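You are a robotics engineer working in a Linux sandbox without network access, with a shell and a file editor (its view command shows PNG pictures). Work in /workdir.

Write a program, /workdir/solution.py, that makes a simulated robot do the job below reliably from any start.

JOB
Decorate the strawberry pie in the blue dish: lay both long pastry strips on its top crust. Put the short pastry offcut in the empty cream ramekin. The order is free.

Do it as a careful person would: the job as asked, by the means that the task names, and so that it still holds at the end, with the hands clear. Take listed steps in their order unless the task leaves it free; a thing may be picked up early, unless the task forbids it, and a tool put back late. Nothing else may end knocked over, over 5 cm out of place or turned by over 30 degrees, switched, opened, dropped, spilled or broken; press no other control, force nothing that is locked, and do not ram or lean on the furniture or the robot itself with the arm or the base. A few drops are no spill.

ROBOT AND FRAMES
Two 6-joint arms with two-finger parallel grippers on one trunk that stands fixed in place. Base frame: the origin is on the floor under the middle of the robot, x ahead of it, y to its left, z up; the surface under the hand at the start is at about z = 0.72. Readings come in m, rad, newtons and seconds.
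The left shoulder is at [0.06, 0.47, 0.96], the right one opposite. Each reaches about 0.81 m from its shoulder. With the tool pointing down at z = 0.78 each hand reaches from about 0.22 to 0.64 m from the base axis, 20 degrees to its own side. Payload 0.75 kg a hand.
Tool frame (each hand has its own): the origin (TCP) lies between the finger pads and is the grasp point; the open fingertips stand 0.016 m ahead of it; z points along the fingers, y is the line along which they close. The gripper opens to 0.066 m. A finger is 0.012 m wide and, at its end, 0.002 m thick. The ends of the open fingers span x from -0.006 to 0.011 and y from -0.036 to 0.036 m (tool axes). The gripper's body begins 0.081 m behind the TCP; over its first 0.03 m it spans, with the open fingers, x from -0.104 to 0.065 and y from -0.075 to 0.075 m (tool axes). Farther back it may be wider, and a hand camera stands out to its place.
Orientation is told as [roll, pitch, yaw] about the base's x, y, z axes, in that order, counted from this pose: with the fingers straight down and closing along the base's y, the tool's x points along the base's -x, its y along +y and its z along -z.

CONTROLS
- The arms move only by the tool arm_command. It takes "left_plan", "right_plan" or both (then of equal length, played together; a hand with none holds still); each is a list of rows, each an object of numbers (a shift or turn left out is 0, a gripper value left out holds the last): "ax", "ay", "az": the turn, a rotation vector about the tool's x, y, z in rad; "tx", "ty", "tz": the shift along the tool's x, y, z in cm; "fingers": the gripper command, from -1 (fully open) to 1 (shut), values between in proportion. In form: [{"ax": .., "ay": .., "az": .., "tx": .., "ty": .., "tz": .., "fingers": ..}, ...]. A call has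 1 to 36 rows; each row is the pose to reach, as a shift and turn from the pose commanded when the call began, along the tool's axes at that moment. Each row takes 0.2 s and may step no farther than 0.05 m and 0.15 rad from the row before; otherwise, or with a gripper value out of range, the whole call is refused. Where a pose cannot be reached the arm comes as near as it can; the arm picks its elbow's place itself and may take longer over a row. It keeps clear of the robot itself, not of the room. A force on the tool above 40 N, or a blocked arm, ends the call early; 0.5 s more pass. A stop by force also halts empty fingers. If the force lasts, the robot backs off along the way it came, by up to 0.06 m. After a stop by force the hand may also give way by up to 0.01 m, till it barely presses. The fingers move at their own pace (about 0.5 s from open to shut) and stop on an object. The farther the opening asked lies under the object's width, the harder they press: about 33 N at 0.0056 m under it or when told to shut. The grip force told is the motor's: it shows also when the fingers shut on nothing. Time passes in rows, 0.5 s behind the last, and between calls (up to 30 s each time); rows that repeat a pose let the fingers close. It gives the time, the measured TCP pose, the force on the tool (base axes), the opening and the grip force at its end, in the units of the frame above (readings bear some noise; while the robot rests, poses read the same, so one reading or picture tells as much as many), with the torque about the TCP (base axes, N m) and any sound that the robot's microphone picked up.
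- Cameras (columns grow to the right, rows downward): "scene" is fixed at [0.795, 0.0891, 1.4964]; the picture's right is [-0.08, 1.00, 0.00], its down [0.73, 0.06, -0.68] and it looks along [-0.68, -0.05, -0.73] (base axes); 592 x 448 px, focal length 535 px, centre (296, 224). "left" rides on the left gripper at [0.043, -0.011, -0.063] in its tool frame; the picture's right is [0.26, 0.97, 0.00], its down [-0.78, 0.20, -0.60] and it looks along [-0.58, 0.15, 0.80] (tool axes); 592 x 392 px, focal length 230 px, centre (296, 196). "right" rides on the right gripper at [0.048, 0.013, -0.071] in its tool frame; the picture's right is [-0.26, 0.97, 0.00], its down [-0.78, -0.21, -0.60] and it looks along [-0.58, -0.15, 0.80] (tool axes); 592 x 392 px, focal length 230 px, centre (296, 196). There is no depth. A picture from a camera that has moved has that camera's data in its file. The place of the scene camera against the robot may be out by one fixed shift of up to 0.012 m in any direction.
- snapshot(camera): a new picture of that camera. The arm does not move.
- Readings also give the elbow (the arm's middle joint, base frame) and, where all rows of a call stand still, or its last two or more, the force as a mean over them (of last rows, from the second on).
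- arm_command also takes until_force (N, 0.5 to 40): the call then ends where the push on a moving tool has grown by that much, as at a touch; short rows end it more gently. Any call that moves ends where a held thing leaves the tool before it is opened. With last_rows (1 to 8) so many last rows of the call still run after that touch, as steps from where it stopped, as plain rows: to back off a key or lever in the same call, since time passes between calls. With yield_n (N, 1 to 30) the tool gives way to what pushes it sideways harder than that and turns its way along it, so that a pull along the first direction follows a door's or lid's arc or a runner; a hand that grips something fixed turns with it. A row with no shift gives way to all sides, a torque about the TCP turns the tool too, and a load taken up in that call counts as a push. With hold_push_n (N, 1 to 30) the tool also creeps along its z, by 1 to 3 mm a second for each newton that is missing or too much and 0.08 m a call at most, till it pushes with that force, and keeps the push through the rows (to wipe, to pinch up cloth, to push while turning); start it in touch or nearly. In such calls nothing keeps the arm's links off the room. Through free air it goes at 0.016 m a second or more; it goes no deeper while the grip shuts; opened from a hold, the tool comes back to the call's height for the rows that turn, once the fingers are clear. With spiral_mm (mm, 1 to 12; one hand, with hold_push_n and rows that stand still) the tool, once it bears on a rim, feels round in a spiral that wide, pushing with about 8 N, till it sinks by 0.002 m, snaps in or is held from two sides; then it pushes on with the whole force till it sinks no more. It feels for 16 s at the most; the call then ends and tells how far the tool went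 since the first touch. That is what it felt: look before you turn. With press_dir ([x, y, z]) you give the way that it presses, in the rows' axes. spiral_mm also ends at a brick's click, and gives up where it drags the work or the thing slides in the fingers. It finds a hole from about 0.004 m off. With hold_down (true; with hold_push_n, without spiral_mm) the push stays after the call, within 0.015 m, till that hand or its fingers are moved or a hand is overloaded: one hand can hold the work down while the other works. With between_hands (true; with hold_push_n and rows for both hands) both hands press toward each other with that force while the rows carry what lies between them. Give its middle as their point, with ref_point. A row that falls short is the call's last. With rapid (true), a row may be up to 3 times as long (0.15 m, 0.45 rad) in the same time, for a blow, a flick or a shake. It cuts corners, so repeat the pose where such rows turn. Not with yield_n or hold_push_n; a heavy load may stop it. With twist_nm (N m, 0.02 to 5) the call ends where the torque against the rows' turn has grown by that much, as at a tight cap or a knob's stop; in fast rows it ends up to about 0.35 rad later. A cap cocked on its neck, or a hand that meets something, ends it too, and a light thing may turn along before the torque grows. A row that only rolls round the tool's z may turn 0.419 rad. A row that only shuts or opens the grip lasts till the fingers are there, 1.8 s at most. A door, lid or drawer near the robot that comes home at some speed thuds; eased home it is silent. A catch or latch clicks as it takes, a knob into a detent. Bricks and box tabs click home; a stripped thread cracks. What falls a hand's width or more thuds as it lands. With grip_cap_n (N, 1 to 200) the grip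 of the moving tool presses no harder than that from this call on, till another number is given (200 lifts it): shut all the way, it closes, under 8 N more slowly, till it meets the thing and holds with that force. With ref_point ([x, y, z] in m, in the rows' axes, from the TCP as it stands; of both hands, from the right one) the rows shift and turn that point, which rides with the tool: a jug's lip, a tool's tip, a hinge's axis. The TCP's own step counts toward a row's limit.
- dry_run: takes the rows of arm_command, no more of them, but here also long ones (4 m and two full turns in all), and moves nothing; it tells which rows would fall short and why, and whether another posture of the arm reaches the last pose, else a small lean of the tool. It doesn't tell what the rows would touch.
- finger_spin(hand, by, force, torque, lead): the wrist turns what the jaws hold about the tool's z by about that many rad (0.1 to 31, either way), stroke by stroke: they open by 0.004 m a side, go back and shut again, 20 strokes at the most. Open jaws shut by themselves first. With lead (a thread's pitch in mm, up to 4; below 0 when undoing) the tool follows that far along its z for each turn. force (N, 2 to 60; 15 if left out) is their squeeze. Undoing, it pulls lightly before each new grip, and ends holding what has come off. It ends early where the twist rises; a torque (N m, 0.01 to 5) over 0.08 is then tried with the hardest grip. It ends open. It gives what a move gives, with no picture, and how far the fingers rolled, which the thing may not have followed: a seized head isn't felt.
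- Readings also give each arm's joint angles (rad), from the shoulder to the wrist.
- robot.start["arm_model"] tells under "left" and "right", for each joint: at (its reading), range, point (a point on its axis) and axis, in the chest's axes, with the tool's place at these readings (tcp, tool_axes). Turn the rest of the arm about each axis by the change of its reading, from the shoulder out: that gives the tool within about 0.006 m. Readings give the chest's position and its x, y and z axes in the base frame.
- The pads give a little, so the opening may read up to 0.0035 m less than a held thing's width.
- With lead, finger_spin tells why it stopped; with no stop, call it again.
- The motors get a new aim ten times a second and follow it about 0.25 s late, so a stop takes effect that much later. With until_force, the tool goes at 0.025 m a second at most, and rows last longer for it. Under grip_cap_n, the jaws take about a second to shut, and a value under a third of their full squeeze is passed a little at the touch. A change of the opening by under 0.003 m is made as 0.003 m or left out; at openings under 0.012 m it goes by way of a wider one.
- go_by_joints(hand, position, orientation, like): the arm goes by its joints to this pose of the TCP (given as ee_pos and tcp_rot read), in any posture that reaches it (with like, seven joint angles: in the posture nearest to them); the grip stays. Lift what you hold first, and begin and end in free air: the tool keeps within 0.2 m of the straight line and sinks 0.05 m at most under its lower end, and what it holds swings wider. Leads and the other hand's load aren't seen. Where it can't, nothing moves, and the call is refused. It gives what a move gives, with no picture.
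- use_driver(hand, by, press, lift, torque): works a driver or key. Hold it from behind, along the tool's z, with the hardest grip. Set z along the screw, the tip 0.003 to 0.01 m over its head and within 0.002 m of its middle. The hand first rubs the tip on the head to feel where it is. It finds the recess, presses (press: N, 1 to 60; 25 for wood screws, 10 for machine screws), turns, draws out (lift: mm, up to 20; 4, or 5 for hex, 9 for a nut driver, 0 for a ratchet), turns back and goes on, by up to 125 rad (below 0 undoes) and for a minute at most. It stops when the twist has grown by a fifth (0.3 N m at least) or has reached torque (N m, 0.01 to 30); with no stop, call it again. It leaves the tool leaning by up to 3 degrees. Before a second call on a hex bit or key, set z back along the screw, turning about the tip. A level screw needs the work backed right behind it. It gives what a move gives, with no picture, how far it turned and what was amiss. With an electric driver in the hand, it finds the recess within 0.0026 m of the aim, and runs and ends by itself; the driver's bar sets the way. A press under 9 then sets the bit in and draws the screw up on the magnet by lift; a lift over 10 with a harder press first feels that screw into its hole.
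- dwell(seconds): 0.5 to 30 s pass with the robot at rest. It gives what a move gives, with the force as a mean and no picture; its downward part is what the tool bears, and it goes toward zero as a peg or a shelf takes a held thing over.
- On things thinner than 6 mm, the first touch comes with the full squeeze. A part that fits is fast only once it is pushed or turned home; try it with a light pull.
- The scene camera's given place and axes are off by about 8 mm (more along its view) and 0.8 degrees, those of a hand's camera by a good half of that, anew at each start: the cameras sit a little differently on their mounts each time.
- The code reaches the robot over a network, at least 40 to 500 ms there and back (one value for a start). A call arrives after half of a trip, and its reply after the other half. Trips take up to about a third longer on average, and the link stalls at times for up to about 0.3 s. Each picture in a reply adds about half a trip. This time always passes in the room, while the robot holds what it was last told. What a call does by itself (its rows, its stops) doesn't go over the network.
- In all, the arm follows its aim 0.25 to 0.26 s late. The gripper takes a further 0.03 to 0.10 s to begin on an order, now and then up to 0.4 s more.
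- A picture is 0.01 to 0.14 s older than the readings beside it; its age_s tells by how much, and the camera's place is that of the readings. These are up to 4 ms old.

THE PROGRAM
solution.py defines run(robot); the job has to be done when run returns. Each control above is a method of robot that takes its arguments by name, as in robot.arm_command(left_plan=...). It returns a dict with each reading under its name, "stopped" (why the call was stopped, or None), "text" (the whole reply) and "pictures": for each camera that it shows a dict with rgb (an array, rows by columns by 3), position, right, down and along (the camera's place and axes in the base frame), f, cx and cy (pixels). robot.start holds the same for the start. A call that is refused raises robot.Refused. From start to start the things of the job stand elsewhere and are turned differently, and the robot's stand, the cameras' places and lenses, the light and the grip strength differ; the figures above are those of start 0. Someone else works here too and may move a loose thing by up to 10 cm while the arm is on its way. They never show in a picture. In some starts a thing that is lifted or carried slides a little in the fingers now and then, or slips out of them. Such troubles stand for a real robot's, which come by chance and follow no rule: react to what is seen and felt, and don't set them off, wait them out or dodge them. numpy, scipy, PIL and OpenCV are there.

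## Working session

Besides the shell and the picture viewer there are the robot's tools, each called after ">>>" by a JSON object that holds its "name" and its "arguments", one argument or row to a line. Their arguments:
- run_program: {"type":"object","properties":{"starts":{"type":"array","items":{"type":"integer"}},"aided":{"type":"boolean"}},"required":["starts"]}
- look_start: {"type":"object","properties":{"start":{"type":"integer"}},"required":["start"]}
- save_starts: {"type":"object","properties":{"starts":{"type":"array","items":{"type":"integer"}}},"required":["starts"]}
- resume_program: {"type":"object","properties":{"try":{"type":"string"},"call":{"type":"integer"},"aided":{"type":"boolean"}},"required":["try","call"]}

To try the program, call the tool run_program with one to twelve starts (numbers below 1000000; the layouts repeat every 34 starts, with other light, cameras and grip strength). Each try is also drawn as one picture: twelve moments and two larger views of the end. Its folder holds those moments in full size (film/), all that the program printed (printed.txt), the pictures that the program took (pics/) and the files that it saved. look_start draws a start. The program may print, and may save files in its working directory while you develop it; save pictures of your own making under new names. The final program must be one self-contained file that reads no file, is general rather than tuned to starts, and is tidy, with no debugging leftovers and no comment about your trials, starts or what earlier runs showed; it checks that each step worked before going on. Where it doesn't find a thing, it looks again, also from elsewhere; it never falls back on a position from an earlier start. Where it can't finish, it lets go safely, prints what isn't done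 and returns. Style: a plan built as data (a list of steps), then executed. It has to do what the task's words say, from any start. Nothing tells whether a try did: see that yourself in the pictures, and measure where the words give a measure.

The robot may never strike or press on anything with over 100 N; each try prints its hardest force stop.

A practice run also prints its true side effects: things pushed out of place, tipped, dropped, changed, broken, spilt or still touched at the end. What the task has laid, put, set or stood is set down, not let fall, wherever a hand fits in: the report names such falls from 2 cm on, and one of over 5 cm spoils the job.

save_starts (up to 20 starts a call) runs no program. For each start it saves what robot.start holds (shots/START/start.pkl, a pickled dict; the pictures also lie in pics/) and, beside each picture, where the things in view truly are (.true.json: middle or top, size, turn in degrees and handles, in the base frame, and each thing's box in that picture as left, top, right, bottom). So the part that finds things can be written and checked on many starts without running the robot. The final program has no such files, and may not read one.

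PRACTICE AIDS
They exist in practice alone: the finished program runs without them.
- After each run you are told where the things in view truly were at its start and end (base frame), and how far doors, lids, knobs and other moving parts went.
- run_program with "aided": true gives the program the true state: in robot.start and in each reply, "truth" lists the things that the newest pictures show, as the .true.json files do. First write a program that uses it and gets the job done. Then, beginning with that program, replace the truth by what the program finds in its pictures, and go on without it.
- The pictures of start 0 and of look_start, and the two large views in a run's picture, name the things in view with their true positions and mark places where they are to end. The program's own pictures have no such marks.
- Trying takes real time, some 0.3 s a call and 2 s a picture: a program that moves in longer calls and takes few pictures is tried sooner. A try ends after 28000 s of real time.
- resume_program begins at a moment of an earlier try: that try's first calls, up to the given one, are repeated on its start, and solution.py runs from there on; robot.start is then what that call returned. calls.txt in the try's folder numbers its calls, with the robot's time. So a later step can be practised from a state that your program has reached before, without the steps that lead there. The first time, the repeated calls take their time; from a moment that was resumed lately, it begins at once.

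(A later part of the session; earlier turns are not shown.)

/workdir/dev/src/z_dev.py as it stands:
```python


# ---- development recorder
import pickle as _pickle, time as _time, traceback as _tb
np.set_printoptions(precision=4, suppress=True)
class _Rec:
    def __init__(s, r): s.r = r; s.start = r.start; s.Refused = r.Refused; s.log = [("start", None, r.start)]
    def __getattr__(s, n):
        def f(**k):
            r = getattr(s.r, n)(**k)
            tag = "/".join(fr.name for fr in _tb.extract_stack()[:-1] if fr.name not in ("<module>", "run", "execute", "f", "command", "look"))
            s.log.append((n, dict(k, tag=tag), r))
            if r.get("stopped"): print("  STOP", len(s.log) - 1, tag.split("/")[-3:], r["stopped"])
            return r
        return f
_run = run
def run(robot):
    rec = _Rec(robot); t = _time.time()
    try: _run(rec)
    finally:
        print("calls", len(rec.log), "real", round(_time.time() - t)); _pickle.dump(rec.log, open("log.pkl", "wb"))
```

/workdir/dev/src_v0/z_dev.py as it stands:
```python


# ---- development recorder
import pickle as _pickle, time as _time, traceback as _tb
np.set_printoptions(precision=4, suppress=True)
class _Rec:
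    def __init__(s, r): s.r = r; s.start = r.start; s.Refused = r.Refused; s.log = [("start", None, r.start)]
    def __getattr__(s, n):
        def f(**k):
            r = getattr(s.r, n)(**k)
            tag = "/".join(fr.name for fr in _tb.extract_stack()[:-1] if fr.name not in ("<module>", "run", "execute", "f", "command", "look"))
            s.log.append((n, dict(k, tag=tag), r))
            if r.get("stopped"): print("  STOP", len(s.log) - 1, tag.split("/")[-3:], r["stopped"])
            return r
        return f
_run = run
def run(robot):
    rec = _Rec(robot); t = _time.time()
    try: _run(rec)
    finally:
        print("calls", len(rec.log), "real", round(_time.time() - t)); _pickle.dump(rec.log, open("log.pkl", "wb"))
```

```bash
cd /workdir; ls dev dev/src; wc -l dev/src/*.py; cat dev/build.sh; cat dev/src/a_see.py
```

```text
dev:
bench.sh
bp.py
build.sh
col.py
core.py
crops.py
hold.py
lg.py
lib0.py
ov.py
rel.py
res.sh
sheet.py
slat.py
src
src_v0
t_bare.py
t_ctr.py
t_feat.py
t_gap.py
t_plan.py
t_see.py
t_seq.py
t_shape.py
t_stuck.py
tipcal.py
tipfit.py
util.py
view

dev/src:
a_see.py
b_arm.py
bench.py
c_job.py
v1.py
v2.py
v3.py
v4.py
v5.py
v6.py
v7.py
v8.py
z_dev.py
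  324 dev/src/a_see.py
  186 dev/src/b_arm.py
   51 dev/src/bench.py
  214 dev/src/c_job.py
   16 dev/src/v1.py
   23 dev/src/v2.py
   13 dev/src/v3.py
    7 dev/src/v4.py
    8 dev/src/v5.py
   10 dev/src/v6.py
    9 dev/src/v7.py
   25 dev/src/v8.py
   21 dev/src/z_dev.py
  907 total
#!/bin/bash
cd /workdir/dev/src
cat a_see.py b_arm.py c_job.py > ../core.py
if [ "$1" = final ]; then cp ../core.py /workdir/solution.py; else cat ../core.py z_dev.py > /workdir/solution.py; fi
python3 -m py_compile /workdir/solution.py && wc -l /workdir/solution.py; rm -rf /workdir/__pycache__
"""Lay two pastry strips on the pie's top crust and put the offcut in the cream ramekin.

The scene camera gives a rough map, from which a plan (a list of steps) is built. Each step is
steered and checked with the hand's own camera. After the plan, or after a step that failed, the
table is surveyed anew and whatever is still to do is planned again.

Units are metres and radians, in the base frame unless the tool's axes are named.
"""
from dataclasses import dataclass, field, replace

import cv2
import numpy as np
from scipy.ndimage import grey_closing, map_coordinates
from scipy.spatial.transform import Rotation

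TABLE = 0.72
PASTRY_TOP = TABLE + 0.003
SLAT_PITCHES = (0.04, 0.065)
TRAVEL_HEIGHT = TABLE + 0.125
CARRY_HEIGHT = TABLE + 0.15  # lets a hanging strip clear the pie's rim
WORK_AREA = ((0.14, -0.75), (0.95, 0.75))

UP = np.array([0.0, 0.0, 1.0])
POINTING_DOWN = np.diag([-1.0, 1.0, -1.0])
FULL_OPENING = 0.066
# In the tool's axes: the point between the finger ends, and the edge of one finger end (with y
# counted outward from its pad).
TIP = np.array([0.003, 0.0, 0.016])
FINGER_EDGE = np.array([[0.0112, 0.0060, 0.0020], [0.0078, 0.0005, 0.0160],
                        [-0.0019, 0.0004, 0.0165], [-0.0096, 0.0026, 0.0005]])


@dataclass(frozen=True)
class Vessel:
    """A round thing that takes pastry; rim and floor are heights in the base frame."""
    name: str
    radius: float
    rim: float
    floor: float
    foot_radius: float  # 0 where the side differs in colour from the top


PIE = Vessel("pie", radius=0.124, rim=TABLE + 0.054, floor=TABLE + 0.055, foot_radius=0.0)
RAMEKIN = Vessel("ramekin", radius=0.0445, rim=TABLE + 0.044, floor=TABLE + 0.006, foot_radius=0.040)


@dataclass
class Piece:
    """A piece of pastry that lies loose; it is clear where bare table was seen all round it."""
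    xy: np.ndarray
    angle: float
    length: float
    area: float
    clear: bool = True
    cells: np.ndarray = field(default=None, repr=False)

    @property
    def kind(self):
        return "strip" if self.length > 0.052 or self.area > 680e-6 else "offcut"

    def section(self, spot, heading):
        """Return the middle and the width of the piece where fingers at a spot close on it."""
        across = direction(heading + np.pi / 2)
        apart = abs((self.cells - spot) @ direction(heading))
        low, high = np.percentile((self.cells[apart < apart.min() + 0.005] - spot) @ across, [5, 95])
        return spot + across * (low + high) / 2, (high - low) / 0.9


# ------------------------------------------------------------------------------------- geometry

def unit(vectors):
    return vectors / np.linalg.norm(vectors, axis=-1, keepdims=True)


def direction(angle):
    return np.stack([np.cos(angle), np.sin(angle)], axis=-1)


def wrap(angle, period=2 * np.pi):
    return (angle + period / 2) % period - period / 2


def distance(a, b):
    return np.linalg.norm(np.subtract(a, b), axis=-1)


def turn(vector):
    return Rotation.from_rotvec(vector).as_matrix()


def turn_vector(matrix):
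    return Rotation.from_matrix(matrix).as_rotvec()


def at_height(xy, z):
    return np.concatenate([xy, np.full(np.shape(xy)[:-1] + (1,), z)], axis=-1)


def grid(*ranges):
    return np.stack(np.meshgrid(*ranges, indexing="ij"), axis=-1)


def spread(half, step):
    return np.arange(-round(half / step), round(half / step) + 1) * step


def around(xy, half):
    return np.asarray(xy) - half, np.asarray(xy) + half


def cells_of(area, step):
    (x0, y0), (x1, y1) = area
    return grid(np.arange(x0, x1, step), np.arange(y0, y1, step))


def disc(diameter, step):
    size = int(diameter / step) | 1
    return cv2.getStructuringElement(cv2.MORPH_ELLIPSE, (size, size))


# --------------------------------------------------------------------------------------- seeing

class View:
    """A picture with its camera's pose, split into lightness, yellowness and redness."""

    def __init__(self, picture):
        self.rgb = np.asarray(picture["rgb"], np.uint8)
        self.position = np.array(picture["position"], float)
        self.axes = np.column_stack([picture[name] for name in ("right", "down", "along")])
        self.focal = picture["f"]
        self.centre = np.array([picture["cx"], picture["cy"]]) - 0.5
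        smooth = cv2.GaussianBlur(self.rgb.astype(np.float32), (0, 0), 0.7)
        red, green, blue = cv2.split(np.log(smooth + 10))
        self.light = smooth.mean(axis=2) / max(np.percentile(smooth.mean(axis=2), 95), 1.0)
        self.yellow = green - blue
        self.red = red - green

    def swing(self, rotation, pivot):
        self.position = pivot + rotation @ (self.position - pivot)
        self.axes = rotation @ self.axes

    def pixels(self, points):
        local = (points - self.position) @ self.axes
        return self.centre + self.focal * local[..., :2] / np.maximum(local[..., 2:], 1e-4)

    def rays(self, pixels):
        return unit(at_height((pixels - self.centre) / self.focal, 1.0) @ self.axes.T)

    def sample(self, image, points, outside=0.0):
        return read_pixels(image, self.pixels(points), outside)


def read_pixels(image, pixels, outside=0.0):
    return map_coordinates(image, [pixels[..., 1], pixels[..., 0]], order=1, cval=outside)


def fit_camera_mount(view, tcp, axes, opening):
    """Find how far a hand camera sits from its told place, from where it sees the finger ends.

    Returns the shift in the tool's axes and how clearly the fingers stood out (0 to 1).
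    """
    shares = np.linspace(0.1, 0.9, 9)[:, None]
    points, normals = [], []
    for side in (-1, 1):
        edge = tcp + ((FINGER_EDGE + [0, opening / 2, 0]) * [1, side, 1]) @ axes.T
        for start, end in zip(edge, edge[1:]):
            along = unit(view.pixels(end) - view.pixels(start))
            points.extend(start + shares * (end - start))
            normals.extend([side * np.array([-along[1], along[0]])] * len(shares))
    points, normals = np.array(points), np.array(normals)
    shade = np.log(view.light + 0.05)
    best = np.zeros(3)
    for half, step, band in ((0.012, 0.001, 2.5), (0.0015, 0.00025, 1.2)):
        across = spread(half, step)
        shifts = best + grid(across, across, 2 * across).reshape(-1, 3) @ view.axes.T
        pixels = view.pixels(points - shifts[:, None])
        contrast = read_pixels(shade, pixels + band * normals) - read_pixels(shade, pixels - band * normals)
        scores = np.tanh(contrast).mean(axis=1)
        best = shifts[scores.argmax()]
    return axes.T @ best, scores.max()


def fit_table_tilt(view):
    """Return the turn that makes the table level in this view, or None if too little of it shows.

    The gaps between the slats are parallel, which gives the slope along them, and evenly
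    spaced, which gives the slope across them.
    """
    lines = cv2.createLineSegmentDetector().detect(cv2.cvtColor(view.rgb, cv2.COLOR_RGB2GRAY))[0]
    if lines is None:
        return None
    ends = lines.reshape(-1, 2, 2)
    rays = view.rays(ends)
    lengths, middles = distance(ends[:, 0], ends[:, 1]), unit(rays.sum(axis=1))
    height = view.position[2] - TABLE
    near = (lengths > 18) & (-middles[:, 2] > height / np.hypot(height, 0.38))
    if near.sum() < 12:
        return None
    lengths, middles, normals = lengths[near], middles[near], unit(np.cross(rays[near, 0], rays[near, 1]))

    def agreement(ways):
        miss = (ways @ normals.T) / np.sqrt(1.001 - (ways @ middles.T) ** 2)
        return np.exp(-(miss / 0.012) ** 2)

    bearing, slope = grid(np.arange(0, np.pi, 0.009), spread(0.2, 0.009)).reshape(-1, 2).T
    ways = unit(np.column_stack([direction(bearing), slope]))
    along = ways[(agreement(ways) @ lengths).argmax()]
    for _ in range(4):
        along = np.linalg.eigh((normals.T * agreement(along) * lengths ** 2) @ normals)[1][:, 0]
    gaps = agreement(along) > 0.2
    if gaps.sum() < 12 or lengths[gaps].sum() < 1500:
        return None

    across = unit(np.cross(UP, along))
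    up = np.cross(along, across)
    angles = np.arctan2(middles[gaps] @ across, -middles[gaps] @ up)
    dark_side = np.sign(np.cross(normals[gaps], middles[gaps]) @ along)
    weights = np.sqrt(lengths[gaps]) / np.sqrt(lengths[gaps]).sum()
    slope, pitch = grid(spread(0.2, 0.002), np.geomspace(*SLAT_PITCHES, 150)).reshape(-1, 2).T
    phases = np.exp(2j * np.pi * height * np.tan(angles - slope[:, None]) / pitch[:, None])
    evenness = sum(np.abs(phases @ (weights * (dark_side == side))) for side in (-1, 1))
    if evenness.max() < 0.85:
        return None
    slope = slope[evenness.argmax()]
    return turn(np.cross(up * np.cos(slope) - across * np.sin(slope), UP))


def room_from_gaps(view, places):
    """Tell how far each of some neighbouring places lies from the middle of a gap between slats."""
    middle, steps = places.mean(axis=0), spread(0.1, 0.001)
    ways = direction(np.radians(np.arange(0, 180, 1.5)))
    frames = np.stack([ways, ways[:, ::-1] * [-1, 1]], axis=1)
    points = middle + grid(steps, spread(0.08, 0.008)) @ frames[:, None]
    shade = np.log(view.sample(view.light, at_height(points, TABLE)) + 0.05)
    depths = np.minimum(grey_closing(shade, (1, 13, 1)) - shade, 0.7).mean(axis=2)
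    best = depths.var(axis=1).argmax()
    pitches = np.linspace(*SLAT_PITCHES, 100)
    waves = np.exp(2j * np.pi * steps / pitches[:, None]) @ np.maximum(depths[best] - np.median(depths[best]), 0) ** 2
    pitch, wave = pitches[abs(waves).argmax()], waves[abs(waves).argmax()]
    return abs(wrap((places - middle) @ ways[best] - np.angle(wave) / (2 * np.pi) * pitch, pitch))


def find_pieces(view, area, step):
    """Find the loose pastry in an area: small patches, yellower than the plain top around them."""
    cells = cells_of(area, step)
    points = at_height(cells, PASTRY_TOP)
    light, yellow, red = (view.sample(image, points) for image in (view.light, view.yellow, view.red))
    seen = light > 0.16
    if not seen.any():
        return []
    usual = np.median(yellow[seen])
    coded = np.clip(np.where(seen, yellow - usual, 0) * 400 + 128, 0, 255).astype(np.uint8)
    ground = usual + (cv2.medianBlur(coded, int(0.05 / step) | 1).astype(float) - 128) / 400
    excess = yellow - ground
    pastry = (seen & (excess > 0.09) & (red < 0.35)).astype(np.uint8)
    cores = cv2.morphologyEx(pastry, cv2.MORPH_OPEN, disc(0.005, step))
    count, labels = cv2.connectedComponents(pastry & cv2.dilate(cores, disc(0.018, step)))
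    pieces = []
    for label in range(1, count):
        patch = (labels == label) & (cores > 0)
        size = patch.sum() * step ** 2
        if not 200e-6 < size < 1600e-6:
            continue
        offsets = cells[patch] - cells[patch].mean(axis=0)
        axis = np.linalg.eigh(offsets.T @ offsets)[1][:, 1]
        length, width = np.ptp(offsets @ axis) + step, np.ptp(offsets @ [-axis[1], axis[0]]) + step
        if not 0.016 < length < 0.095 or width > 0.032 or size < 0.007 * length:
            continue
        halo = [cv2.dilate(patch.astype(np.uint8), disc(span, step)) > 0 for span in (0.008, 0.028)]
        ring = halo[1] & ~halo[0]
        plain = ring & seen & (yellow < np.median(yellow[patch]) - 0.08) & (red < np.median(red[patch]) + 0.1)
        if plain.sum() > max(0.8 * (ring & seen).sum(), 0.3 * ring.sum()) and np.median(excess[patch]) > 0.115:
            on_table = 0.9 < np.median(light[ring]) / np.median(light[patch]) < 1.3
            pieces.append(Piece(cells[patch].mean(axis=0), np.arctan2(axis[1], axis[0]), length, size,
                                on_table and plain.sum() > 0.92 * ring.sum(), cells[patch]))
    return pieces


def find_bare_table(view, near, step):
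    """Return the places around a piece of pastry that have 5 cm of bare table on every side."""
    cells = cells_of(around(near, 0.4), step)
    points = at_height(cells, TABLE)
    light, yellow, red = (view.sample(image, points) for image in (view.light, view.yellow, view.red))
    sample = (abs(distance(cells, near) - 0.04) < 0.015) & (light > 0.16)
    bare = (light > 0.45 * np.median(light[sample])) & (yellow < np.median(yellow[sample]) + 0.06) \
        & (red < np.median(red[sample]) + 0.06)
    bare = cv2.morphologyEx(bare.astype(np.uint8), cv2.MORPH_CLOSE, disc(0.016, step))
    return cells[cv2.erode(bare, disc(0.1, step), borderValue=0) > 0]


def pastry_at_tips(view, tcp, axes):
    """Tell what share of the space just behind the finger ends shows pastry against the table."""
    points = tcp + grid(np.linspace(0.008, 0.016, 9), spread(0.002, 0.001), [0.015]).reshape(-1, 3) @ axes.T
    table = np.median(view.yellow[view.light > 0.7])
    return np.mean(view.sample(view.yellow, points) > table + 0.1)


def outline_scores(view, vessel, centres, band):
    """Tell for each centre how well a yellowish outline of the vessel's shape stands there."""
    normals = direction(np.linspace(0, 2 * np.pi, 48, endpoint=False))
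    edge = centres[:, None] + vessel.radius * normals
    if vessel.foot_radius:
        eye, scale = view.position[:2], (view.position[2] - vessel.rim) / (view.position[2] - TABLE)
        foot = eye + (centres[:, None] + vessel.foot_radius * normals - eye) * scale
        edge = np.where(((foot - edge) * normals).sum(axis=-1, keepdims=True) > 0, foot, edge)
    lit = np.where((view.light > 0.2) & (view.red < 0.35), view.yellow, np.nan)
    surroundings = lit if vessel.foot_radius else view.yellow
    inside, middle, outside = (view.sample(image, at_height(edge + offset * normals, vessel.rim), np.nan)
                               for image, offset in ((lit, -band), (lit, -0.5 * vessel.radius), (surroundings, band)))
    contrast = np.tanh((np.fmin(inside, middle + 0.03) - outside) / 0.12)
    seen = ~np.isnan(inside + outside)
    return np.where(seen, contrast, 0).sum(axis=1) / np.maximum(seen.sum(axis=1), 0.35 * len(normals)) \
        * (0.7 + 0.3 * seen.mean(axis=1))


def find_vessel(view, vessel, area):
    """Return the middle of the pie or the ramekin within an area, or None."""
    band = 0.003 + 0.05 * vessel.radius
    centres = cells_of(area, 0.006).reshape(-1, 2)
    best = centres[outline_scores(view, vessel, centres, band + 0.002).argmax()]
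    centres = cells_of(around(best, 0.008), 0.001).reshape(-1, 2)
    scores = outline_scores(view, vessel, centres, band)
    top = scores > scores.max() - 0.03
    return centres[top].mean(axis=0) if scores.max() > 0.45 else None
```

```bash
cd /workdir; cat dev/src/b_arm.py
```

```text
# ------------------------------------------------------------------------------------- reaching

SHOULDERS = {"left": np.array([0.06, 0.47, 0.96]), "right": np.array([0.06, -0.47, 0.96])}
PARKING = {"left": np.array([0.27, 0.40, 0.97]), "right": np.array([0.27, -0.40, 0.97])}
PLATFORM_FRONT, PLATFORM_TOP = 0.18, 0.833
EASY_REACH, FULL_REACH = 0.545, 0.592
LEVEL_LEAN = 0.03  # the finger ends are level at this lean
# In the tool's axes: the wrist, and the outermost corners of the gripper's body.
WRIST = np.array([0.0, 0.0, -0.2])
BODY = np.array([[x, side * y, z] for side in (-1, 1) for x, y, z in (
    (0.03, 0.075, -0.075), (-0.03, 0.075, -0.075), (0.065, 0.025, -0.07), (-0.12, 0.025, -0.081))])
HEADINGS = np.radians(np.arange(0, 360, 10))
LEANS = np.radians(np.arange(-21, 46, 3))


@dataclass(frozen=True)
class Stance:
    """How a hand stands: the fingers close across the heading and lean forward along it."""
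    heading: float
    lean: float
    strain: float = 0.0


def tool_axes(heading, lean):
    angles = np.stack(np.broadcast_arrays(np.negative(lean), heading), axis=-1)
    return Rotation.from_euler("yz", angles).as_matrix() @ POINTING_DOWN


def bearing(hand, xy):
    offset = np.asarray(xy)[..., :2] - SHOULDERS[hand][:2]
    return np.arctan2(offset[..., 1], offset[..., 0])


def strain(hand, tip, headings, leans, vessels):
    """Rate how hard stances are at a place: 0 is easy, infinite is out of reach or in collision."""
    axes = tool_axes(headings, leans)
    reach = distance(tip + axes @ (WRIST - TIP), SHOULDERS[hand])
    roll = abs(wrap(headings - bearing(hand, tip)))
    body = tip + (BODY - TIP) @ axes.transpose(0, 2, 1)
    room = np.minimum(body[..., 2] - TABLE, np.maximum(body[..., 0] - PLATFORM_FRONT, body[..., 2] - PLATFORM_TOP))
    for vessel, xy in vessels.items():
        room = np.minimum(room, np.maximum(distance(body[..., :2], xy) - vessel.radius - 0.015,
                                           body[..., 2] - vessel.rim - 0.013))
    room = room.min(axis=1)
    cost = (np.maximum(reach - EASY_REACH, 0) / 0.03) ** 2 + ((leans - LEVEL_LEAN) / 0.2) ** 2 \
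        + (roll / 2) ** 2 + (np.maximum(0.03 - room, 0) / 0.01) ** 2
    return np.where((reach < FULL_REACH) & (room > 0.004) & (roll < 2.6), cost, np.inf)


def best_stance(hand, tip, vessels, headings=HEADINGS, penalties=0.0):
    """Choose the easiest stance at a place from among some headings, each with its penalty."""
    index, leans = grid(np.arange(len(headings)), LEANS).reshape(-1, 2).T
    headings, penalties = (np.broadcast_to(values, len(headings))[index.astype(int)] for values in (headings, penalties))
    costs = strain(hand, tip, headings, leans, vessels) + penalties
    best, outward = costs.argmin(), bearing(hand, tip)
    return Stance(outward + wrap(headings[best] - outward), leans[best], costs[best])


def gripping_stance(hand, piece, vessels):
    """Choose the stance for taking a piece across its width; the short offcut allows some skew."""
    skews = np.radians([-20, -10, 0, 10, 20] if piece.kind == "offcut" else [0])
    headings = np.concatenate([piece.angle + skews, piece.angle + np.pi + skews])
    return best_stance(hand, at_height(piece.xy, TABLE), vessels, headings, np.tile((skews / 0.2) ** 2, 2))


class Setback(Exception):
    """A step did not work, so the table has to be surveyed again."""


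class Arm:
    """One arm with its hand and camera. The joints are soft, so every move goes by the readings."""

    def __init__(self, robot, hand):
        self.robot, self.hand = robot, hand
        self.reading = robot.start
        self.error = np.eye(3)
        self.stance = Stance(0.0, 0.0)
        self.home = self.tip
        self.load = None
        self.lost_load = False
        shift, quality = fit_camera_mount(View(robot.start["pictures"][hand]), self.tcp, self.axes, self.opening)
        self.mount = shift if quality > 0.35 else np.zeros(3)
        self.look(robot.start["pictures"][hand])

    @property
    def tcp(self):
        return np.array(self.reading[f"{self.hand}_ee_pos"])

    @property
    def read_axes(self):
        return Rotation.from_euler("xyz", self.reading[f"{self.hand}_tcp_rot"]).as_matrix() @ POINTING_DOWN

    @property
    def axes(self):
        """The tool's true axes: the read ones, with the error that the camera has shown."""
        return self.read_axes @ self.error

    @property
    def tip(self):
        return self.tcp + self.axes @ TIP

    @property
    def opening(self):
        return self.reading[f"{self.hand}_gripper_width"]

    def look(self, picture=None, level=True):
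        """Take a picture, and level both it and the tool's axes by the table where that shows."""
        view = View(picture or self.robot.snapshot(camera=self.hand)["pictures"][self.hand])
        view.position += self.read_axes @ self.mount
        view.swing(self.axes @ self.read_axes.T, self.tcp)
        tilt = fit_table_tilt(view) if level else None
        if tilt is not None:
            error = self.read_axes.T @ tilt @ self.axes
            if np.linalg.norm(turn_vector(error)) < 0.16:
                self.error = error
                view.swing(tilt, self.tcp)
        return view

    def command(self, shift=(0, 0, 0), twist=(0, 0, 0), pace=0.03, opening=None, rest=0):
        """Shift the aim (base axes) and turn it (tool axes) by at most `pace` in each row."""
        shift = self.read_axes.T @ shift
        count = max(1, np.linalg.norm(shift) / pace, np.linalg.norm(twist) / min(0.14, 5 * pace))
        count = min(int(np.ceil(count)), 36 - rest)
        rows = [dict(zip(("tx", "ty", "tz", "ax", "ay", "az"), (share * np.r_[100 * shift, twist]).tolist()))
                for share in np.r_[np.arange(1, count + 1) / count, np.ones(rest)]]
        if opening is not None:
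            rows = [dict(row, fingers=float(1 - 2 * opening / FULL_OPENING)) for row in rows]
        self.reading = self.robot.arm_command(**{f"{self.hand}_plan": rows})
        stopped = self.reading["stopped"] or ""
        self.lost_load |= "left the tool" in stopped
        return stopped

    def move(self, tip, stance=None, within=0.01, pace=0.03, opening=None):
        """Take the finger ends straight to a place, and make up for what the soft joints leave."""
        stance = stance or self.stance
        if abs(stance.heading - self.stance.heading) > 2.4:
            halfway = Stance((stance.heading + self.stance.heading) / 2, (stance.lean + self.stance.lean) / 2)
            self.move((tip + self.tip) / 2, halfway, 0.05, pace, opening)
        self.stance = stance
        axes = tool_axes(stance.heading, stance.lean)
        for _ in range(4):
            twist = self.error @ turn_vector(self.axes.T @ axes)
            if distance(tip, self.tip) < within and np.linalg.norm(twist) < 0.02 + 2 * within:
                return
            self.command(tip - axes @ TIP - self.tcp, twist, pace, opening)
        if distance(tip, self.tip) > within + 0.02:
            raise Setback(f"the {self.hand} hand did not get to {np.round(tip, 2)}")

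    def rise(self, height, pace=0.03):
        """Draw the hand back along its fingers, but no more than upward, to at least that height."""
        gain = height - self.tip[2]
        if gain > 0.015:
            back = min(gain, 0.08) * np.tan(self.stance.lean) * direction(self.stance.heading)
            self.move(at_height(self.tip[:2] - back, height), within=0.015, pace=pace)

    def travel(self, tip, stance, pace=0.03, opening=None):
        """Go to a place over the top of everything that stands on the table."""
        self.rise(TRAVEL_HEIGHT, pace)
        if distance(tip[:2], self.tip[:2]) > 0.04 or abs(stance.heading - self.stance.heading) > 0.3:
            self.move(at_height(tip[:2], max(tip[2], TRAVEL_HEIGHT)), stance, 0.025, pace, opening)
        self.move(tip, stance, pace=pace, opening=opening)

    def lower(self, xy, height):
        """Creep down over a place, to a height or till the fingers are held up; tell if they were."""
        axes = tool_axes(self.stance.heading, self.stance.lean)
        stalls = 0
        for _ in range(40):
            before = self.tip
            if before[2] < height + 0.0015:
                break
            sideways = np.clip(0.7 * (xy - before[:2]), -0.004, 0.004) * (stalls == 0)
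            down = np.clip(0.6 * (before[2] - max(height, TABLE + 0.003)), 0.002, 0.01)
            self.command(np.r_[sideways, -down], 0.3 * self.error @ turn_vector(self.axes.T @ axes))
            stalls = stalls + 1 if before[2] - self.tip[2] < 0.0005 else 0
            if stalls >= (2 if self.tip[2] < max(height, TABLE) + 0.007 else 8):
                return True
        return False

    def set_opening(self, opening):
        for _ in range(3):
            self.command(opening=opening, rest=1)
            if abs(self.opening - opening) < 0.0022:
                return
        raise Setback(f"the {self.hand} fingers did not get to their opening")
```

```bash
cd /workdir; cat dev/src/c_job.py; cat dev/src/z_dev.py
```

```text
# ---------------------------------------------------------------------------------------- steps

GOALS = {"offcut": RAMEKIN, "strip": PIE}
WANTED = {"offcut": 1, "strip": 2}
APPROACH_OPENING, RELEASE_OPENING = 0.026, 0.022
LANE_OFFSET = 0.028


@dataclass(frozen=True)
class Step:
    """One entry of the plan: a method of Job, the hand, and the piece or place that it concerns."""
    action: str
    hand: str
    piece: Piece


@dataclass(frozen=True)
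class Load:
    """What a hand holds: the piece as it lay, and how far ahead of its middle it is pinched."""
    piece: Piece
    kind: str
    offset: float


class Job:
    def __init__(self, robot):
        self.robot = robot
        self.arms = {hand: Arm(robot, hand) for hand in SHOULDERS}
        self.scene = View(robot.start["pictures"]["scene"])
        self.vessels = {}
        self.loose = []
        self.laid = dict.fromkeys(WANTED, 0)
        self.misses = dict.fromkeys(WANTED, 0)
        self.lane_heading = None

    # ---- surveying

    def take_in(self, view):
        """Add to the map what a view shows and the map still lacks."""
        for vessel in (PIE, RAMEKIN):
            if vessel not in self.vessels:
                xy = find_vessel(view, vessel, WORK_AREA)
                if xy is not None:
                    self.vessels[vessel] = xy
        for piece in find_pieces(view, WORK_AREA, 0.0015):
            apart = all(distance(piece.xy, xy) > vessel.radius + 0.01 for vessel, xy in self.vessels.items())
            if piece.clear and apart and all(distance(piece.xy, other.xy) > 0.06 for other in self.loose):
                self.loose.append(piece)

    def map_is_complete(self):
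        return len(self.vessels) == 2 and len(self.loose) + sum(self.laid.values()) >= sum(WANTED.values())

    def survey(self):
        for arm in self.arms.values():
            arm.travel(arm.home, Stance(0.0, 0.0), opening=FULL_OPENING)
        self.scene = View(self.robot.snapshot(camera="scene")["pictures"]["scene"])
        self.vessels, self.loose = {}, []
        self.take_in(self.scene)

    # ---- planning

    def route(self, piece):
        """Return the easiest steps that take a piece to its goal, or none if there is no way."""
        goal = GOALS[piece.kind]
        if goal not in self.vessels:
            return []
        taking = {hand: gripping_stance(hand, piece, self.vessels).strain for hand in self.arms}
        laying = {hand: best_stance(hand, at_height(self.vessels[goal], goal.floor), self.vessels).strain
                  for hand in self.arms}
        hand = min(self.arms, key=lambda hand: taking[hand] + laying[hand])
        if np.isfinite(taking[hand] + laying[hand]):
            return [Step("pick_up", hand, piece), Step("lay_in_goal", hand, piece)]
        giver, taker = min(taking, key=taking.get), min(laying, key=laying.get)
        passed = self.passing_place(piece, giver, taker) if np.isfinite(taking[giver] + laying[taker]) else None
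        if passed is None:
            return []
        return [Step("pick_up", giver, piece), Step("lay_on_table", giver, passed),
                Step("pick_up", taker, passed), Step("lay_in_goal", taker, passed)]

    def passing_place(self, piece, giver, taker):
        """Find how to lay a piece on the bare table so that both hands reach it."""
        spots = find_bare_table(self.scene, piece.xy, 0.004)
        farther = np.maximum(*(distance(spots, shoulder[:2]) for shoulder in SHOULDERS.values()))
        options = [replace(piece, xy=xy, angle=angle)
                   for xy in spots[np.argsort(farther)[:120:6]] for angle in HEADINGS[:len(HEADINGS) // 2]]
        costs = [best_stance(giver, at_height(option.xy, TABLE), self.vessels, [option.angle, option.angle + np.pi]).strain
                 + gripping_stance(taker, option, self.vessels).strain for option in options]
        return options[np.argmin(costs)] if np.isfinite(costs).any() else None

    def plan(self):
        return [step for piece in sorted(self.loose, key=lambda piece: piece.area) for step in self.route(piece)]

    # ---- acting

    def execute(self, step):
        for hand, other in self.arms.items():
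            if hand != step.hand:
                other.travel(PARKING[hand], Stance(0.0, 0.0))
        getattr(self, step.action)(self.arms[step.hand], step.piece)

    def see_piece(self, view, piece, half):
        """Find a piece again near where it was last seen."""
        found = [other for other in find_pieces(view, around(piece.xy, half + 0.06), 0.0007)
                 if distance(other.xy, piece.xy) < half and 0.5 < other.area / piece.area < 1.8]
        if not found:
            raise Setback(f"the {piece.kind} is not where it was")
        return min(found, key=lambda other: distance(other.xy, piece.xy))

    def pick_up(self, arm, piece):
        kind = piece.kind
        for height, half in ((0.11, 0.14), (0.04, 0.12)):
            stance = gripping_stance(arm.hand, piece, self.vessels)
            if not np.isfinite(stance.strain):
                raise Setback(f"the {kind} is out of reach")
            back = (height * np.tan(stance.lean) + 0.01) * direction(stance.heading)
            if height > 0.1:
                arm.travel(at_height(piece.xy - back, TABLE + height), stance, opening=APPROACH_OPENING)
            else:
                arm.move(at_height(piece.xy - back, TABLE + height), stance, 0.006)
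            view = arm.look()
            piece = self.see_piece(view, piece, half)
        ahead = direction(stance.heading)
        offsets = spread(0.016, 0.001)
        gap = offsets[room_from_gaps(view, piece.xy + offsets[:, None] * ahead).argmin()]
        offset = V.offset(kind, gap)
        spot = piece.xy + (offset + 0.005 * np.sin(stance.lean)) * ahead
        arm.move(at_height(spot, TABLE + 0.016), within=0.005, pace=0.015)
        spot, width = self.see_piece(arm.look(level=False), piece, 0.02).section(spot, stance.heading)
        if not arm.lower(spot, TABLE - 0.012):
            raise Setback("the fingers did not find the table")
        arm.command(0.008 * UP)
        table = arm.tip[2]
        V.note(arm, "at", spot, table, width)
        V.close(arm, width)
        V.note(arm, "shut", spot, table, width)
        arm.load = Load(piece, kind, offset)
        arm.command(0.06 * UP, pace=0.01)
        if V.on_table: return V.table_trial(arm, spot, table)
        arm.rise(CARRY_HEIGHT if kind == "strip" else TRAVEL_HEIGHT, 0.025)
        held = pastry_at_tips(arm.look(), arm.tcp, arm.axes)
        if held < 0.3:
            arm.load = None
            raise Setback(f"the {kind} did not come up")

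    def lay_in_goal(self, arm, piece):
        vessel = GOALS[arm.load.kind]
        xy = self.vessels[vessel]
        if vessel is PIE and self.lane_heading is not None:
            headings = self.lane_heading + np.array([0, np.pi])
        else:
            headings = HEADINGS
        heights = [CARRY_HEIGHT] * 4 if vessel is PIE else [TRAVEL_HEIGHT, vessel.rim + 0.035] + [vessel.rim + 0.012] * 5
        for count, height in enumerate(heights):
            stance = best_stance(arm.hand, at_height(xy, vessel.floor), self.vessels, headings,
                                 (wrap(headings - arm.stance.heading) / 1.5) ** 2)
            arm.move(at_height(xy, max(height, arm.tip[2] * (distance(xy, arm.tip[:2]) > 0.03))), stance, 0.008, 0.025)
            before, xy = xy, find_vessel(arm.look(level=vessel is not PIE and height > 0.8), vessel, around(xy, 0.14))
            if xy is None:
                raise Setback(f"the {vessel.name} is not where it was")
            self.vessels[vessel] = xy
            if distance(before, xy) < (0.05 if vessel is PIE else 0.006) and height == heights[-1]:
                break
        if vessel is PIE:
            if self.lane_heading is None:
                self.lane_heading = stance.heading
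            xy = xy + LANE_OFFSET * (-1) ** self.laid["strip"] * direction(self.lane_heading + np.pi / 2)
        kind = arm.load.kind
        self.set_down(arm, xy, vessel.floor)
        self.laid[kind] += 1

    def lay_on_table(self, arm, piece):
        stance = best_stance(arm.hand, at_height(piece.xy, TABLE), self.vessels, [piece.angle, piece.angle + np.pi])
        arm.travel(at_height(piece.xy, TRAVEL_HEIGHT), stance, 0.02)
        self.set_down(arm, piece.xy, TABLE)

    def set_down(self, arm, xy, floor):
        ahead = direction(arm.stance.heading)
        load = arm.load
        spot = xy + load.offset * ahead * (load.kind == "strip")
        if load.kind == "strip":
            for count, (back, height) in enumerate(V.path):
                waypoint = at_height(spot - np.sign(load.offset) * back * ahead, floor + height)
                if count == 0:
                    arm.move(waypoint, within=0.006, pace=0.02)
                    V.note(arm, "hang")
                else:
                    arm.command(waypoint - arm.tip, pace=0.006)
        arm.lower(spot, floor + V.drop + 0.005 * abs(np.sin(arm.stance.lean)))
        V.note(arm, "down")
        if hasattr(V, "free"): return V.free(arm, spot, floor)
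        arm.set_opening(0.032 if floor == RAMEKIN.floor else FULL_OPENING)
        arm.load = None
        V.note(arm, "open")
        arm.move(at_height(arm.tip[:2], floor + 0.05), pace=0.01)
        V.note(arm, "up")
        arm.move(at_height(arm.tip[:2], TRAVEL_HEIGHT))
        V.note(arm, "end")


def run(robot):
    job = Job(robot)
    for _ in range(3):
        try:
            job.survey()
            plan = job.plan()
            if not plan:
                break
            for step in plan:
                job.execute(step)
        except Setback as setback:
            print("setback:", setback)
    print(job.laid)


# ---- development recorder
import pickle as _pickle, time as _time, traceback as _tb
np.set_printoptions(precision=4, suppress=True)
class _Rec:
    def __init__(s, r): s.r = r; s.start = r.start; s.Refused = r.Refused; s.log = [("start", None, r.start)]
    def __getattr__(s, n):
        def f(**k):
            r = getattr(s.r, n)(**k)
            tag = "/".join(fr.name for fr in _tb.extract_stack()[:-1] if fr.name not in ("<module>", "run", "execute", "f", "command", "look"))
            s.log.append((n, dict(k, tag=tag), r))
            if r.get("stopped"): print("  STOP", len(s.log) - 1, tag.split("/")[-3:], r["stopped"])
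            return r
        return f
_run = run
def run(robot):
    rec = _Rec(robot); t = _time.time()
    try: _run(rec)
    finally:
        print("calls", len(rec.log), "real", round(_time.time() - t)); _pickle.dump(rec.log, open("log.pkl", "wb"))
```

```bash
cd /workdir; cat dev/src/bench.py; cat dev/src/v8.py; cat dev/src/v7.py; cat dev/bench.sh; cat dev/lg.py; cat dev/res.sh; cat dev/bp.py; cat dev/util.py; ls; ls runs 2>/dev/null | tail -20
```

```text
class Variant:
    """Draws the parameters of one trial and prints the true state at its stages."""
    on_table = False; quiet = ("wide", "open"); slow = 0
    def __init__(s): s.rng = None; s.out = []
    def close(s, arm, width):
        target = s.share * width + 0.0002
        if s.slow == 1:
            arm.reading = arm.robot.arm_command(**{arm.hand + "_plan": [dict(fingers=float(1 - 2 * target / FULL_OPENING))] * 5}, grip_cap_n=7)
        elif s.slow == 2:
            arm.reading = arm.robot.arm_command(**{arm.hand + "_plan": [dict(fingers=float(1 - 2 * (target + k * 0.0035) / FULL_OPENING)) for k in (3, 3, 2, 2, 1, 1, 0, 0)]})
        else: arm.set_opening(target)
    def table_trial(s, arm, spot, table):
        ahead = direction(arm.stance.heading); side = 0.1 * direction(arm.stance.heading + np.pi / 2) * np.sign(direction(arm.stance.heading + np.pi / 2)[0] * -1)
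        arm.command(np.r_[side, 0.035], pace=0.02, rest=2); arm.command(np.r_[-side, 0], pace=0.02, rest=2); s.note(arm, "hang")
        for back, height in s.path: arm.command(at_height(spot - np.sign(arm.load.offset) * back * ahead, table + height) - arm.tip, pace=0.008)
        arm.lower(spot, table + s.drop); s.note(arm, "down")
        arm.set_opening(arm.opening + 0.0045 if s.release == 0 else 0.022); s.note(arm, "open")
        arm.move(at_height(arm.tip[:2], table + 0.035), pace=0.01); s.note(arm, "up")
        arm.set_opening(FULL_OPENING); arm.command(rest=8); s.note(arm, "end"); arm.load = None
    def note(s, arm, tag, spot=None, table=None, width=None):
        r = arm.robot.snapshot(camera=arm.hand); across = direction(arm.stance.heading + np.pi / 2)
        T = [t for t in r.get("truth", []) if t["name"] == "pastry " + s.kind]
        txt = tag
        if spot is not None:
            if tag == "at": s.out = ["%s %s %s l%.0f W%.1f" % (s.piece, arm.hand[0], s.name, np.degrees(arm.stance.lean), width * 1000)]
            txt += " y%.1f" % ((arm.tip[:2] - spot) @ across * 1000) + (" w%.1f" % (arm.opening * 1000)) * (tag == "shut")
        elif T:
            t = min(T, key=lambda t: distance(t["centre"], arm.tip)); c = np.array(t["corners"]); floor = 720 if s.on_table or s.kind == "offcut" else 775
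            if tag == "down": s.y0 = np.array(t["centre"][:2]); txt += "%.0f" % (arm.tip[2] * 1000 - floor)
            txt += " z%.0f t%.0f L%.0f" % (t["centre"][2] * 1000 - floor, t["top_z"] * 1000 - floor, distance(c, np.roll(c, 1, 0)).max() * 1000)
            if tag in ("open", "end"): txt += " d%.0f" % ((t["centre"][:2] - s.y0) @ across * 1000)
        if tag not in s.quiet: s.out.append(txt)
        if tag == "end": print("##", " | ".join(s.out))
    def offset(s, kind, gap):
        s.kind = kind; return draw(s, kind, gap)
    def pinch(s, kind, width): return s.share * width if s.share > 0.1 else s.share


V = Variant(); _whole = run
def run(robot):
    V.rng = np.random.default_rng(int(abs(robot.start["left_ee_pos"][0]) * 1e4) + SEED)
    job = Job(robot); job.take_in(job.scene); job.loose = [p for p in job.loose if p.kind in KINDS]
    for piece in sorted(job.loose, key=lambda p: p.area):
        V.piece = "o" if piece.kind == "offcut" else "B" if np.hypot(*piece.xy) == max(np.hypot(*p.xy) for p in job.loose if p.kind == "strip") else "A"
        try:
            for step in job.route(piece)[:1 if V.on_table else 9]: job.execute(step)
        except Setback as e:
            print("##", " | ".join(V.out), "SETBACK", e)
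            for arm in job.arms.values(): arm.rise(TRAVEL_HEIGHT)

SEED = 8; KINDS = ("offcut",); Variant.quiet = ("at",)
def draw(V, kind, gap):
    V.slow = 2; V.share = 0.35; V.name = "-"; V.drop = 0.006
    return gap
def _free(s, arm, spot, floor):
    def stuck():
        arm.move(at_height(spot, floor + 0.05), within=0.008, pace=0.015); r = arm.robot.snapshot(camera=arm.hand)
        t = [t for t in r["truth"] if t["name"] == "pastry offcut"]
        return bool(t) and t[0]["top_z"] > arm.tip[2] - 0.01, "(%.0f)" % (distance(np.array(t[0]["corners"]), np.roll(t[0]["corners"], 1, 0)).max() * 1000) if t else ""
    def down(h): arm.move(at_height(spot, floor + 0.02), within=0.005, pace=0.01, opening=0.012); arm.lower(spot, floor + h)
    def rows(R, **k): arm.reading = arm.robot.arm_command(**{arm.hand + "_plan": R}, **k)
    F = lambda w: float(1 - 2 * w / FULL_OPENING)
    arm.set_opening(0.0105); st, L = stuck(); out = ["start" + L]
    for m in s.rng.permutation(["flutter", "press", "slide", "twist", "shake", "wait"]).tolist():
        if not st: break
        if m == "flutter": down(0.005); rows([dict(fingers=F(w)) for w in [0.032, 0.032, 0.011, 0.011] * 3 + [0.032]])
        if m == "press": down(-0.008); arm.set_opening(0.032)
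        if m == "slide": down(0.005); rows([dict(tx=x) for x in (1, 2, 2, 1, 0, -1, -2, -2, -1, 0)]); arm.set_opening(0.032)
        if m == "twist": down(0.005); arm.set_opening(0.028); rows([dict(az=a) for a in (0.4, 0.8, 0.8, 0.4, 0, -0.4, -0.8, -0.8, -0.4, 0)])
        if m == "shake": arm.move(at_height(spot, floor + 0.04), within=0.005, opening=0.02); rows([dict(tz=z) for z in (-3, -3, 2, 2, -3, -3, 2, 2, -3, -3, 2, 2, 0)], rapid=True)
        if m == "wait": arm.command(rest=30)
        st, L = stuck(); out.append(m + L + ("-" if st else "+"))
    print("##", s.out[1], " ".join(out)); arm.load = None
Variant.free = _free

SEED = 7; KINDS = ("offcut",); Variant.on_table = True; Variant.quiet = ("at",)
def draw(V, kind, gap):
    V.slow = int(V.rng.choice([1, 2])); V.share = 0.38; V.name = "slow%d" % V.slow
    return gap
def _t(s, arm, spot, table):
    arm.command(rest=6); s.note(arm, "hang"); arm.lower(spot, table + 0.006); s.note(arm, "down"); arm.set_opening(0.032)
    arm.move(at_height(arm.tip[:2], table + 0.035), pace=0.01); s.note(arm, "end")
Variant.table_trial = _t
#!/bin/bash
cd /workdir/dev/src; cat a_see.py b_arm.py c_job.py bench.py $1.py z_dev.py > /workdir/solution.py; python3 -m py_compile /workdir/solution.py; rm -rf /workdir/__pycache__; date
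import sys,pickle,cv2,numpy as np
sys.path.insert(0,'/workdir/dev')
from sheet import sheet
np.set_printoptions(precision=4,suppress=True,linewidth=190)
def log(run): return pickle.load(open(f'/workdir/runs/{run}/log.pkl','rb'))
def short(k): return '/'.join(k['tag'].split('/')[-2:])
def pics(run,a=0,b=10000): return [(i,short(k),list(r['pictures'].values())[0]) for i,(n,k,r) in enumerate(log(run)) if n=='snapshot' and a<=i<=b]
if __name__=='__main__':
    run,mode=sys.argv[1:3]; a,b=(int(sys.argv[3]),int(sys.argv[4])) if len(sys.argv)>3 else (0,10000)
    if mode in('pics','crop'):
        P=pics(run,a,b); f=(lambda im:im) if mode=='pics' else (lambda im:im[0:260,166:426])
        sheet([f(p['rgb'])[...,::-1] for i,t,p in P],'/workdir/dev/view/a.png',4 if mode=='pics' else 7,0.7 if mode=='pics' else 1,[f'{i} {t.split("/")[-1]}' for i,t,p in P])
    else:
        for i,(n,k,r) in enumerate(log(run)):
            if not(a<=i<=b) or i==0: continue
            if n=='snapshot':
                if mode in('truth','all'):
                    for t in r.get('truth',[]):
                        if 'corners' in t and 'pastry' in t['name']:
                            c=np.array(t['corners']); print(i,short(k),t['name'][7:],t['centre'],'top',t['top_z'],'sides',np.round(np.linalg.norm(c-np.roll(c,1,0),axis=1)*1000)[:2])
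                elif mode=='calls': print(i,'snap')
            elif mode in('calls','all'):
                h='left' if 'left_plan' in k else 'right'; row=k[h+'_plan'][-1]
                print(i,short(k),h[0],len(k[h+'_plan']),np.round([row['tx']*10,row['ty']*10,row['tz']*10],1),'t',r['time'],r[h+'_ee_pos'],'F',r[h+'_wrist_force'],r[h+'_gripper_width'],r['stopped'] or '')
#!/bin/bash
for d in /workdir/runs/$1_start*; do grep -E "##|Error|Traceback" $d/printed.txt | sed "s/^## /${d##*start} /" ; done | sort -k2,2 -k4,5
import sys; sys.path.insert(0,'dev')
from lg import *
# rows of bench pictures (all notes of a trial); spec RUN:groups
ims=[];L=[];N=9
for spec in sys.argv[1:]:
    run,which=spec.split(':'); P=pics(run); groups=[]
    for j,(i,t,p) in enumerate(P):
        if t=='pick_up/note' and P[j-1][1]!='pick_up/note': groups.append([P[j]])
        elif 'note' in t or (j and P[j-1][1]=='pick_up/note'): groups[-1].append(P[j])
    for g in which:
        row=groups[int(g)][:N]
        for i,t,p in row:
            im=p['rgb'][40:210,211:381,::-1].astype(float); im=np.clip(im*230/np.percentile(im,97),0,255).astype(np.uint8)
            ims.append(cv2.resize(im,None,fx=1.2,fy=1.2,interpolation=cv2.INTER_CUBIC)); L.append(f'{run[9:]}:{i}')
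        for _ in range(N-len(row)): ims.append(np.zeros_like(ims[-1])); L.append('')
sheet(ims,'dev/view/a.png',N,1,L)
import sys,pickle,json,cv2,numpy as np
sys.path.insert(0,'/workdir/dev'); sys.path.insert(0,'/workdir')
from sheet import sheet
def load(s): return pickle.load(open(f'/workdir/shots/{s}/start.pkl','rb'))
def truth(s):
    t={}
    for c in ['scene','left','right']:
        for th in json.load(open(f'/workdir/shots/{s}/pics/000_{c}.true.json'))['things']: t[(th['name'],tuple(th['centre']))]=th
    return list(t.values())
def proj(p,X):
    d=np.atleast_2d(X)-p['position']; z=d@p['along']
    return np.c_[p['cx']+p['f']*(d@p['right'])/z,p['cy']+p['f']*(d@p['down'])/z]
def ray(p,u,v): return p['along']+(u-p['cx'])/p['f']*p['right']+(v-p['cy'])/p['f']*p['down']
def topview(p,z,x0,x1,y0,y1,res):
    X,Y=np.meshgrid(np.arange(x0,x1,res),np.arange(y0,y1,res),indexing='ij')
    uv=proj(p,np.c_[X.ravel(),Y.ravel(),np.full(X.size,z)]).reshape(X.shape+(2,)).astype(np.float32)-0.5
    return cv2.remap(p['rgb'],uv[...,0],uv[...,1],cv2.INTER_LINEAR)
dev
pics
runs
shots
solution.py
start0
014_start14
014_start15
014_start16
014_start2
014_start3
014_start5
014_start7
014_start9
015_start0
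015_start1
015_start11
015_start12
015_start14
015_start15
015_start19
015_start2
015_start3
015_start5
015_start7
015_start9
```

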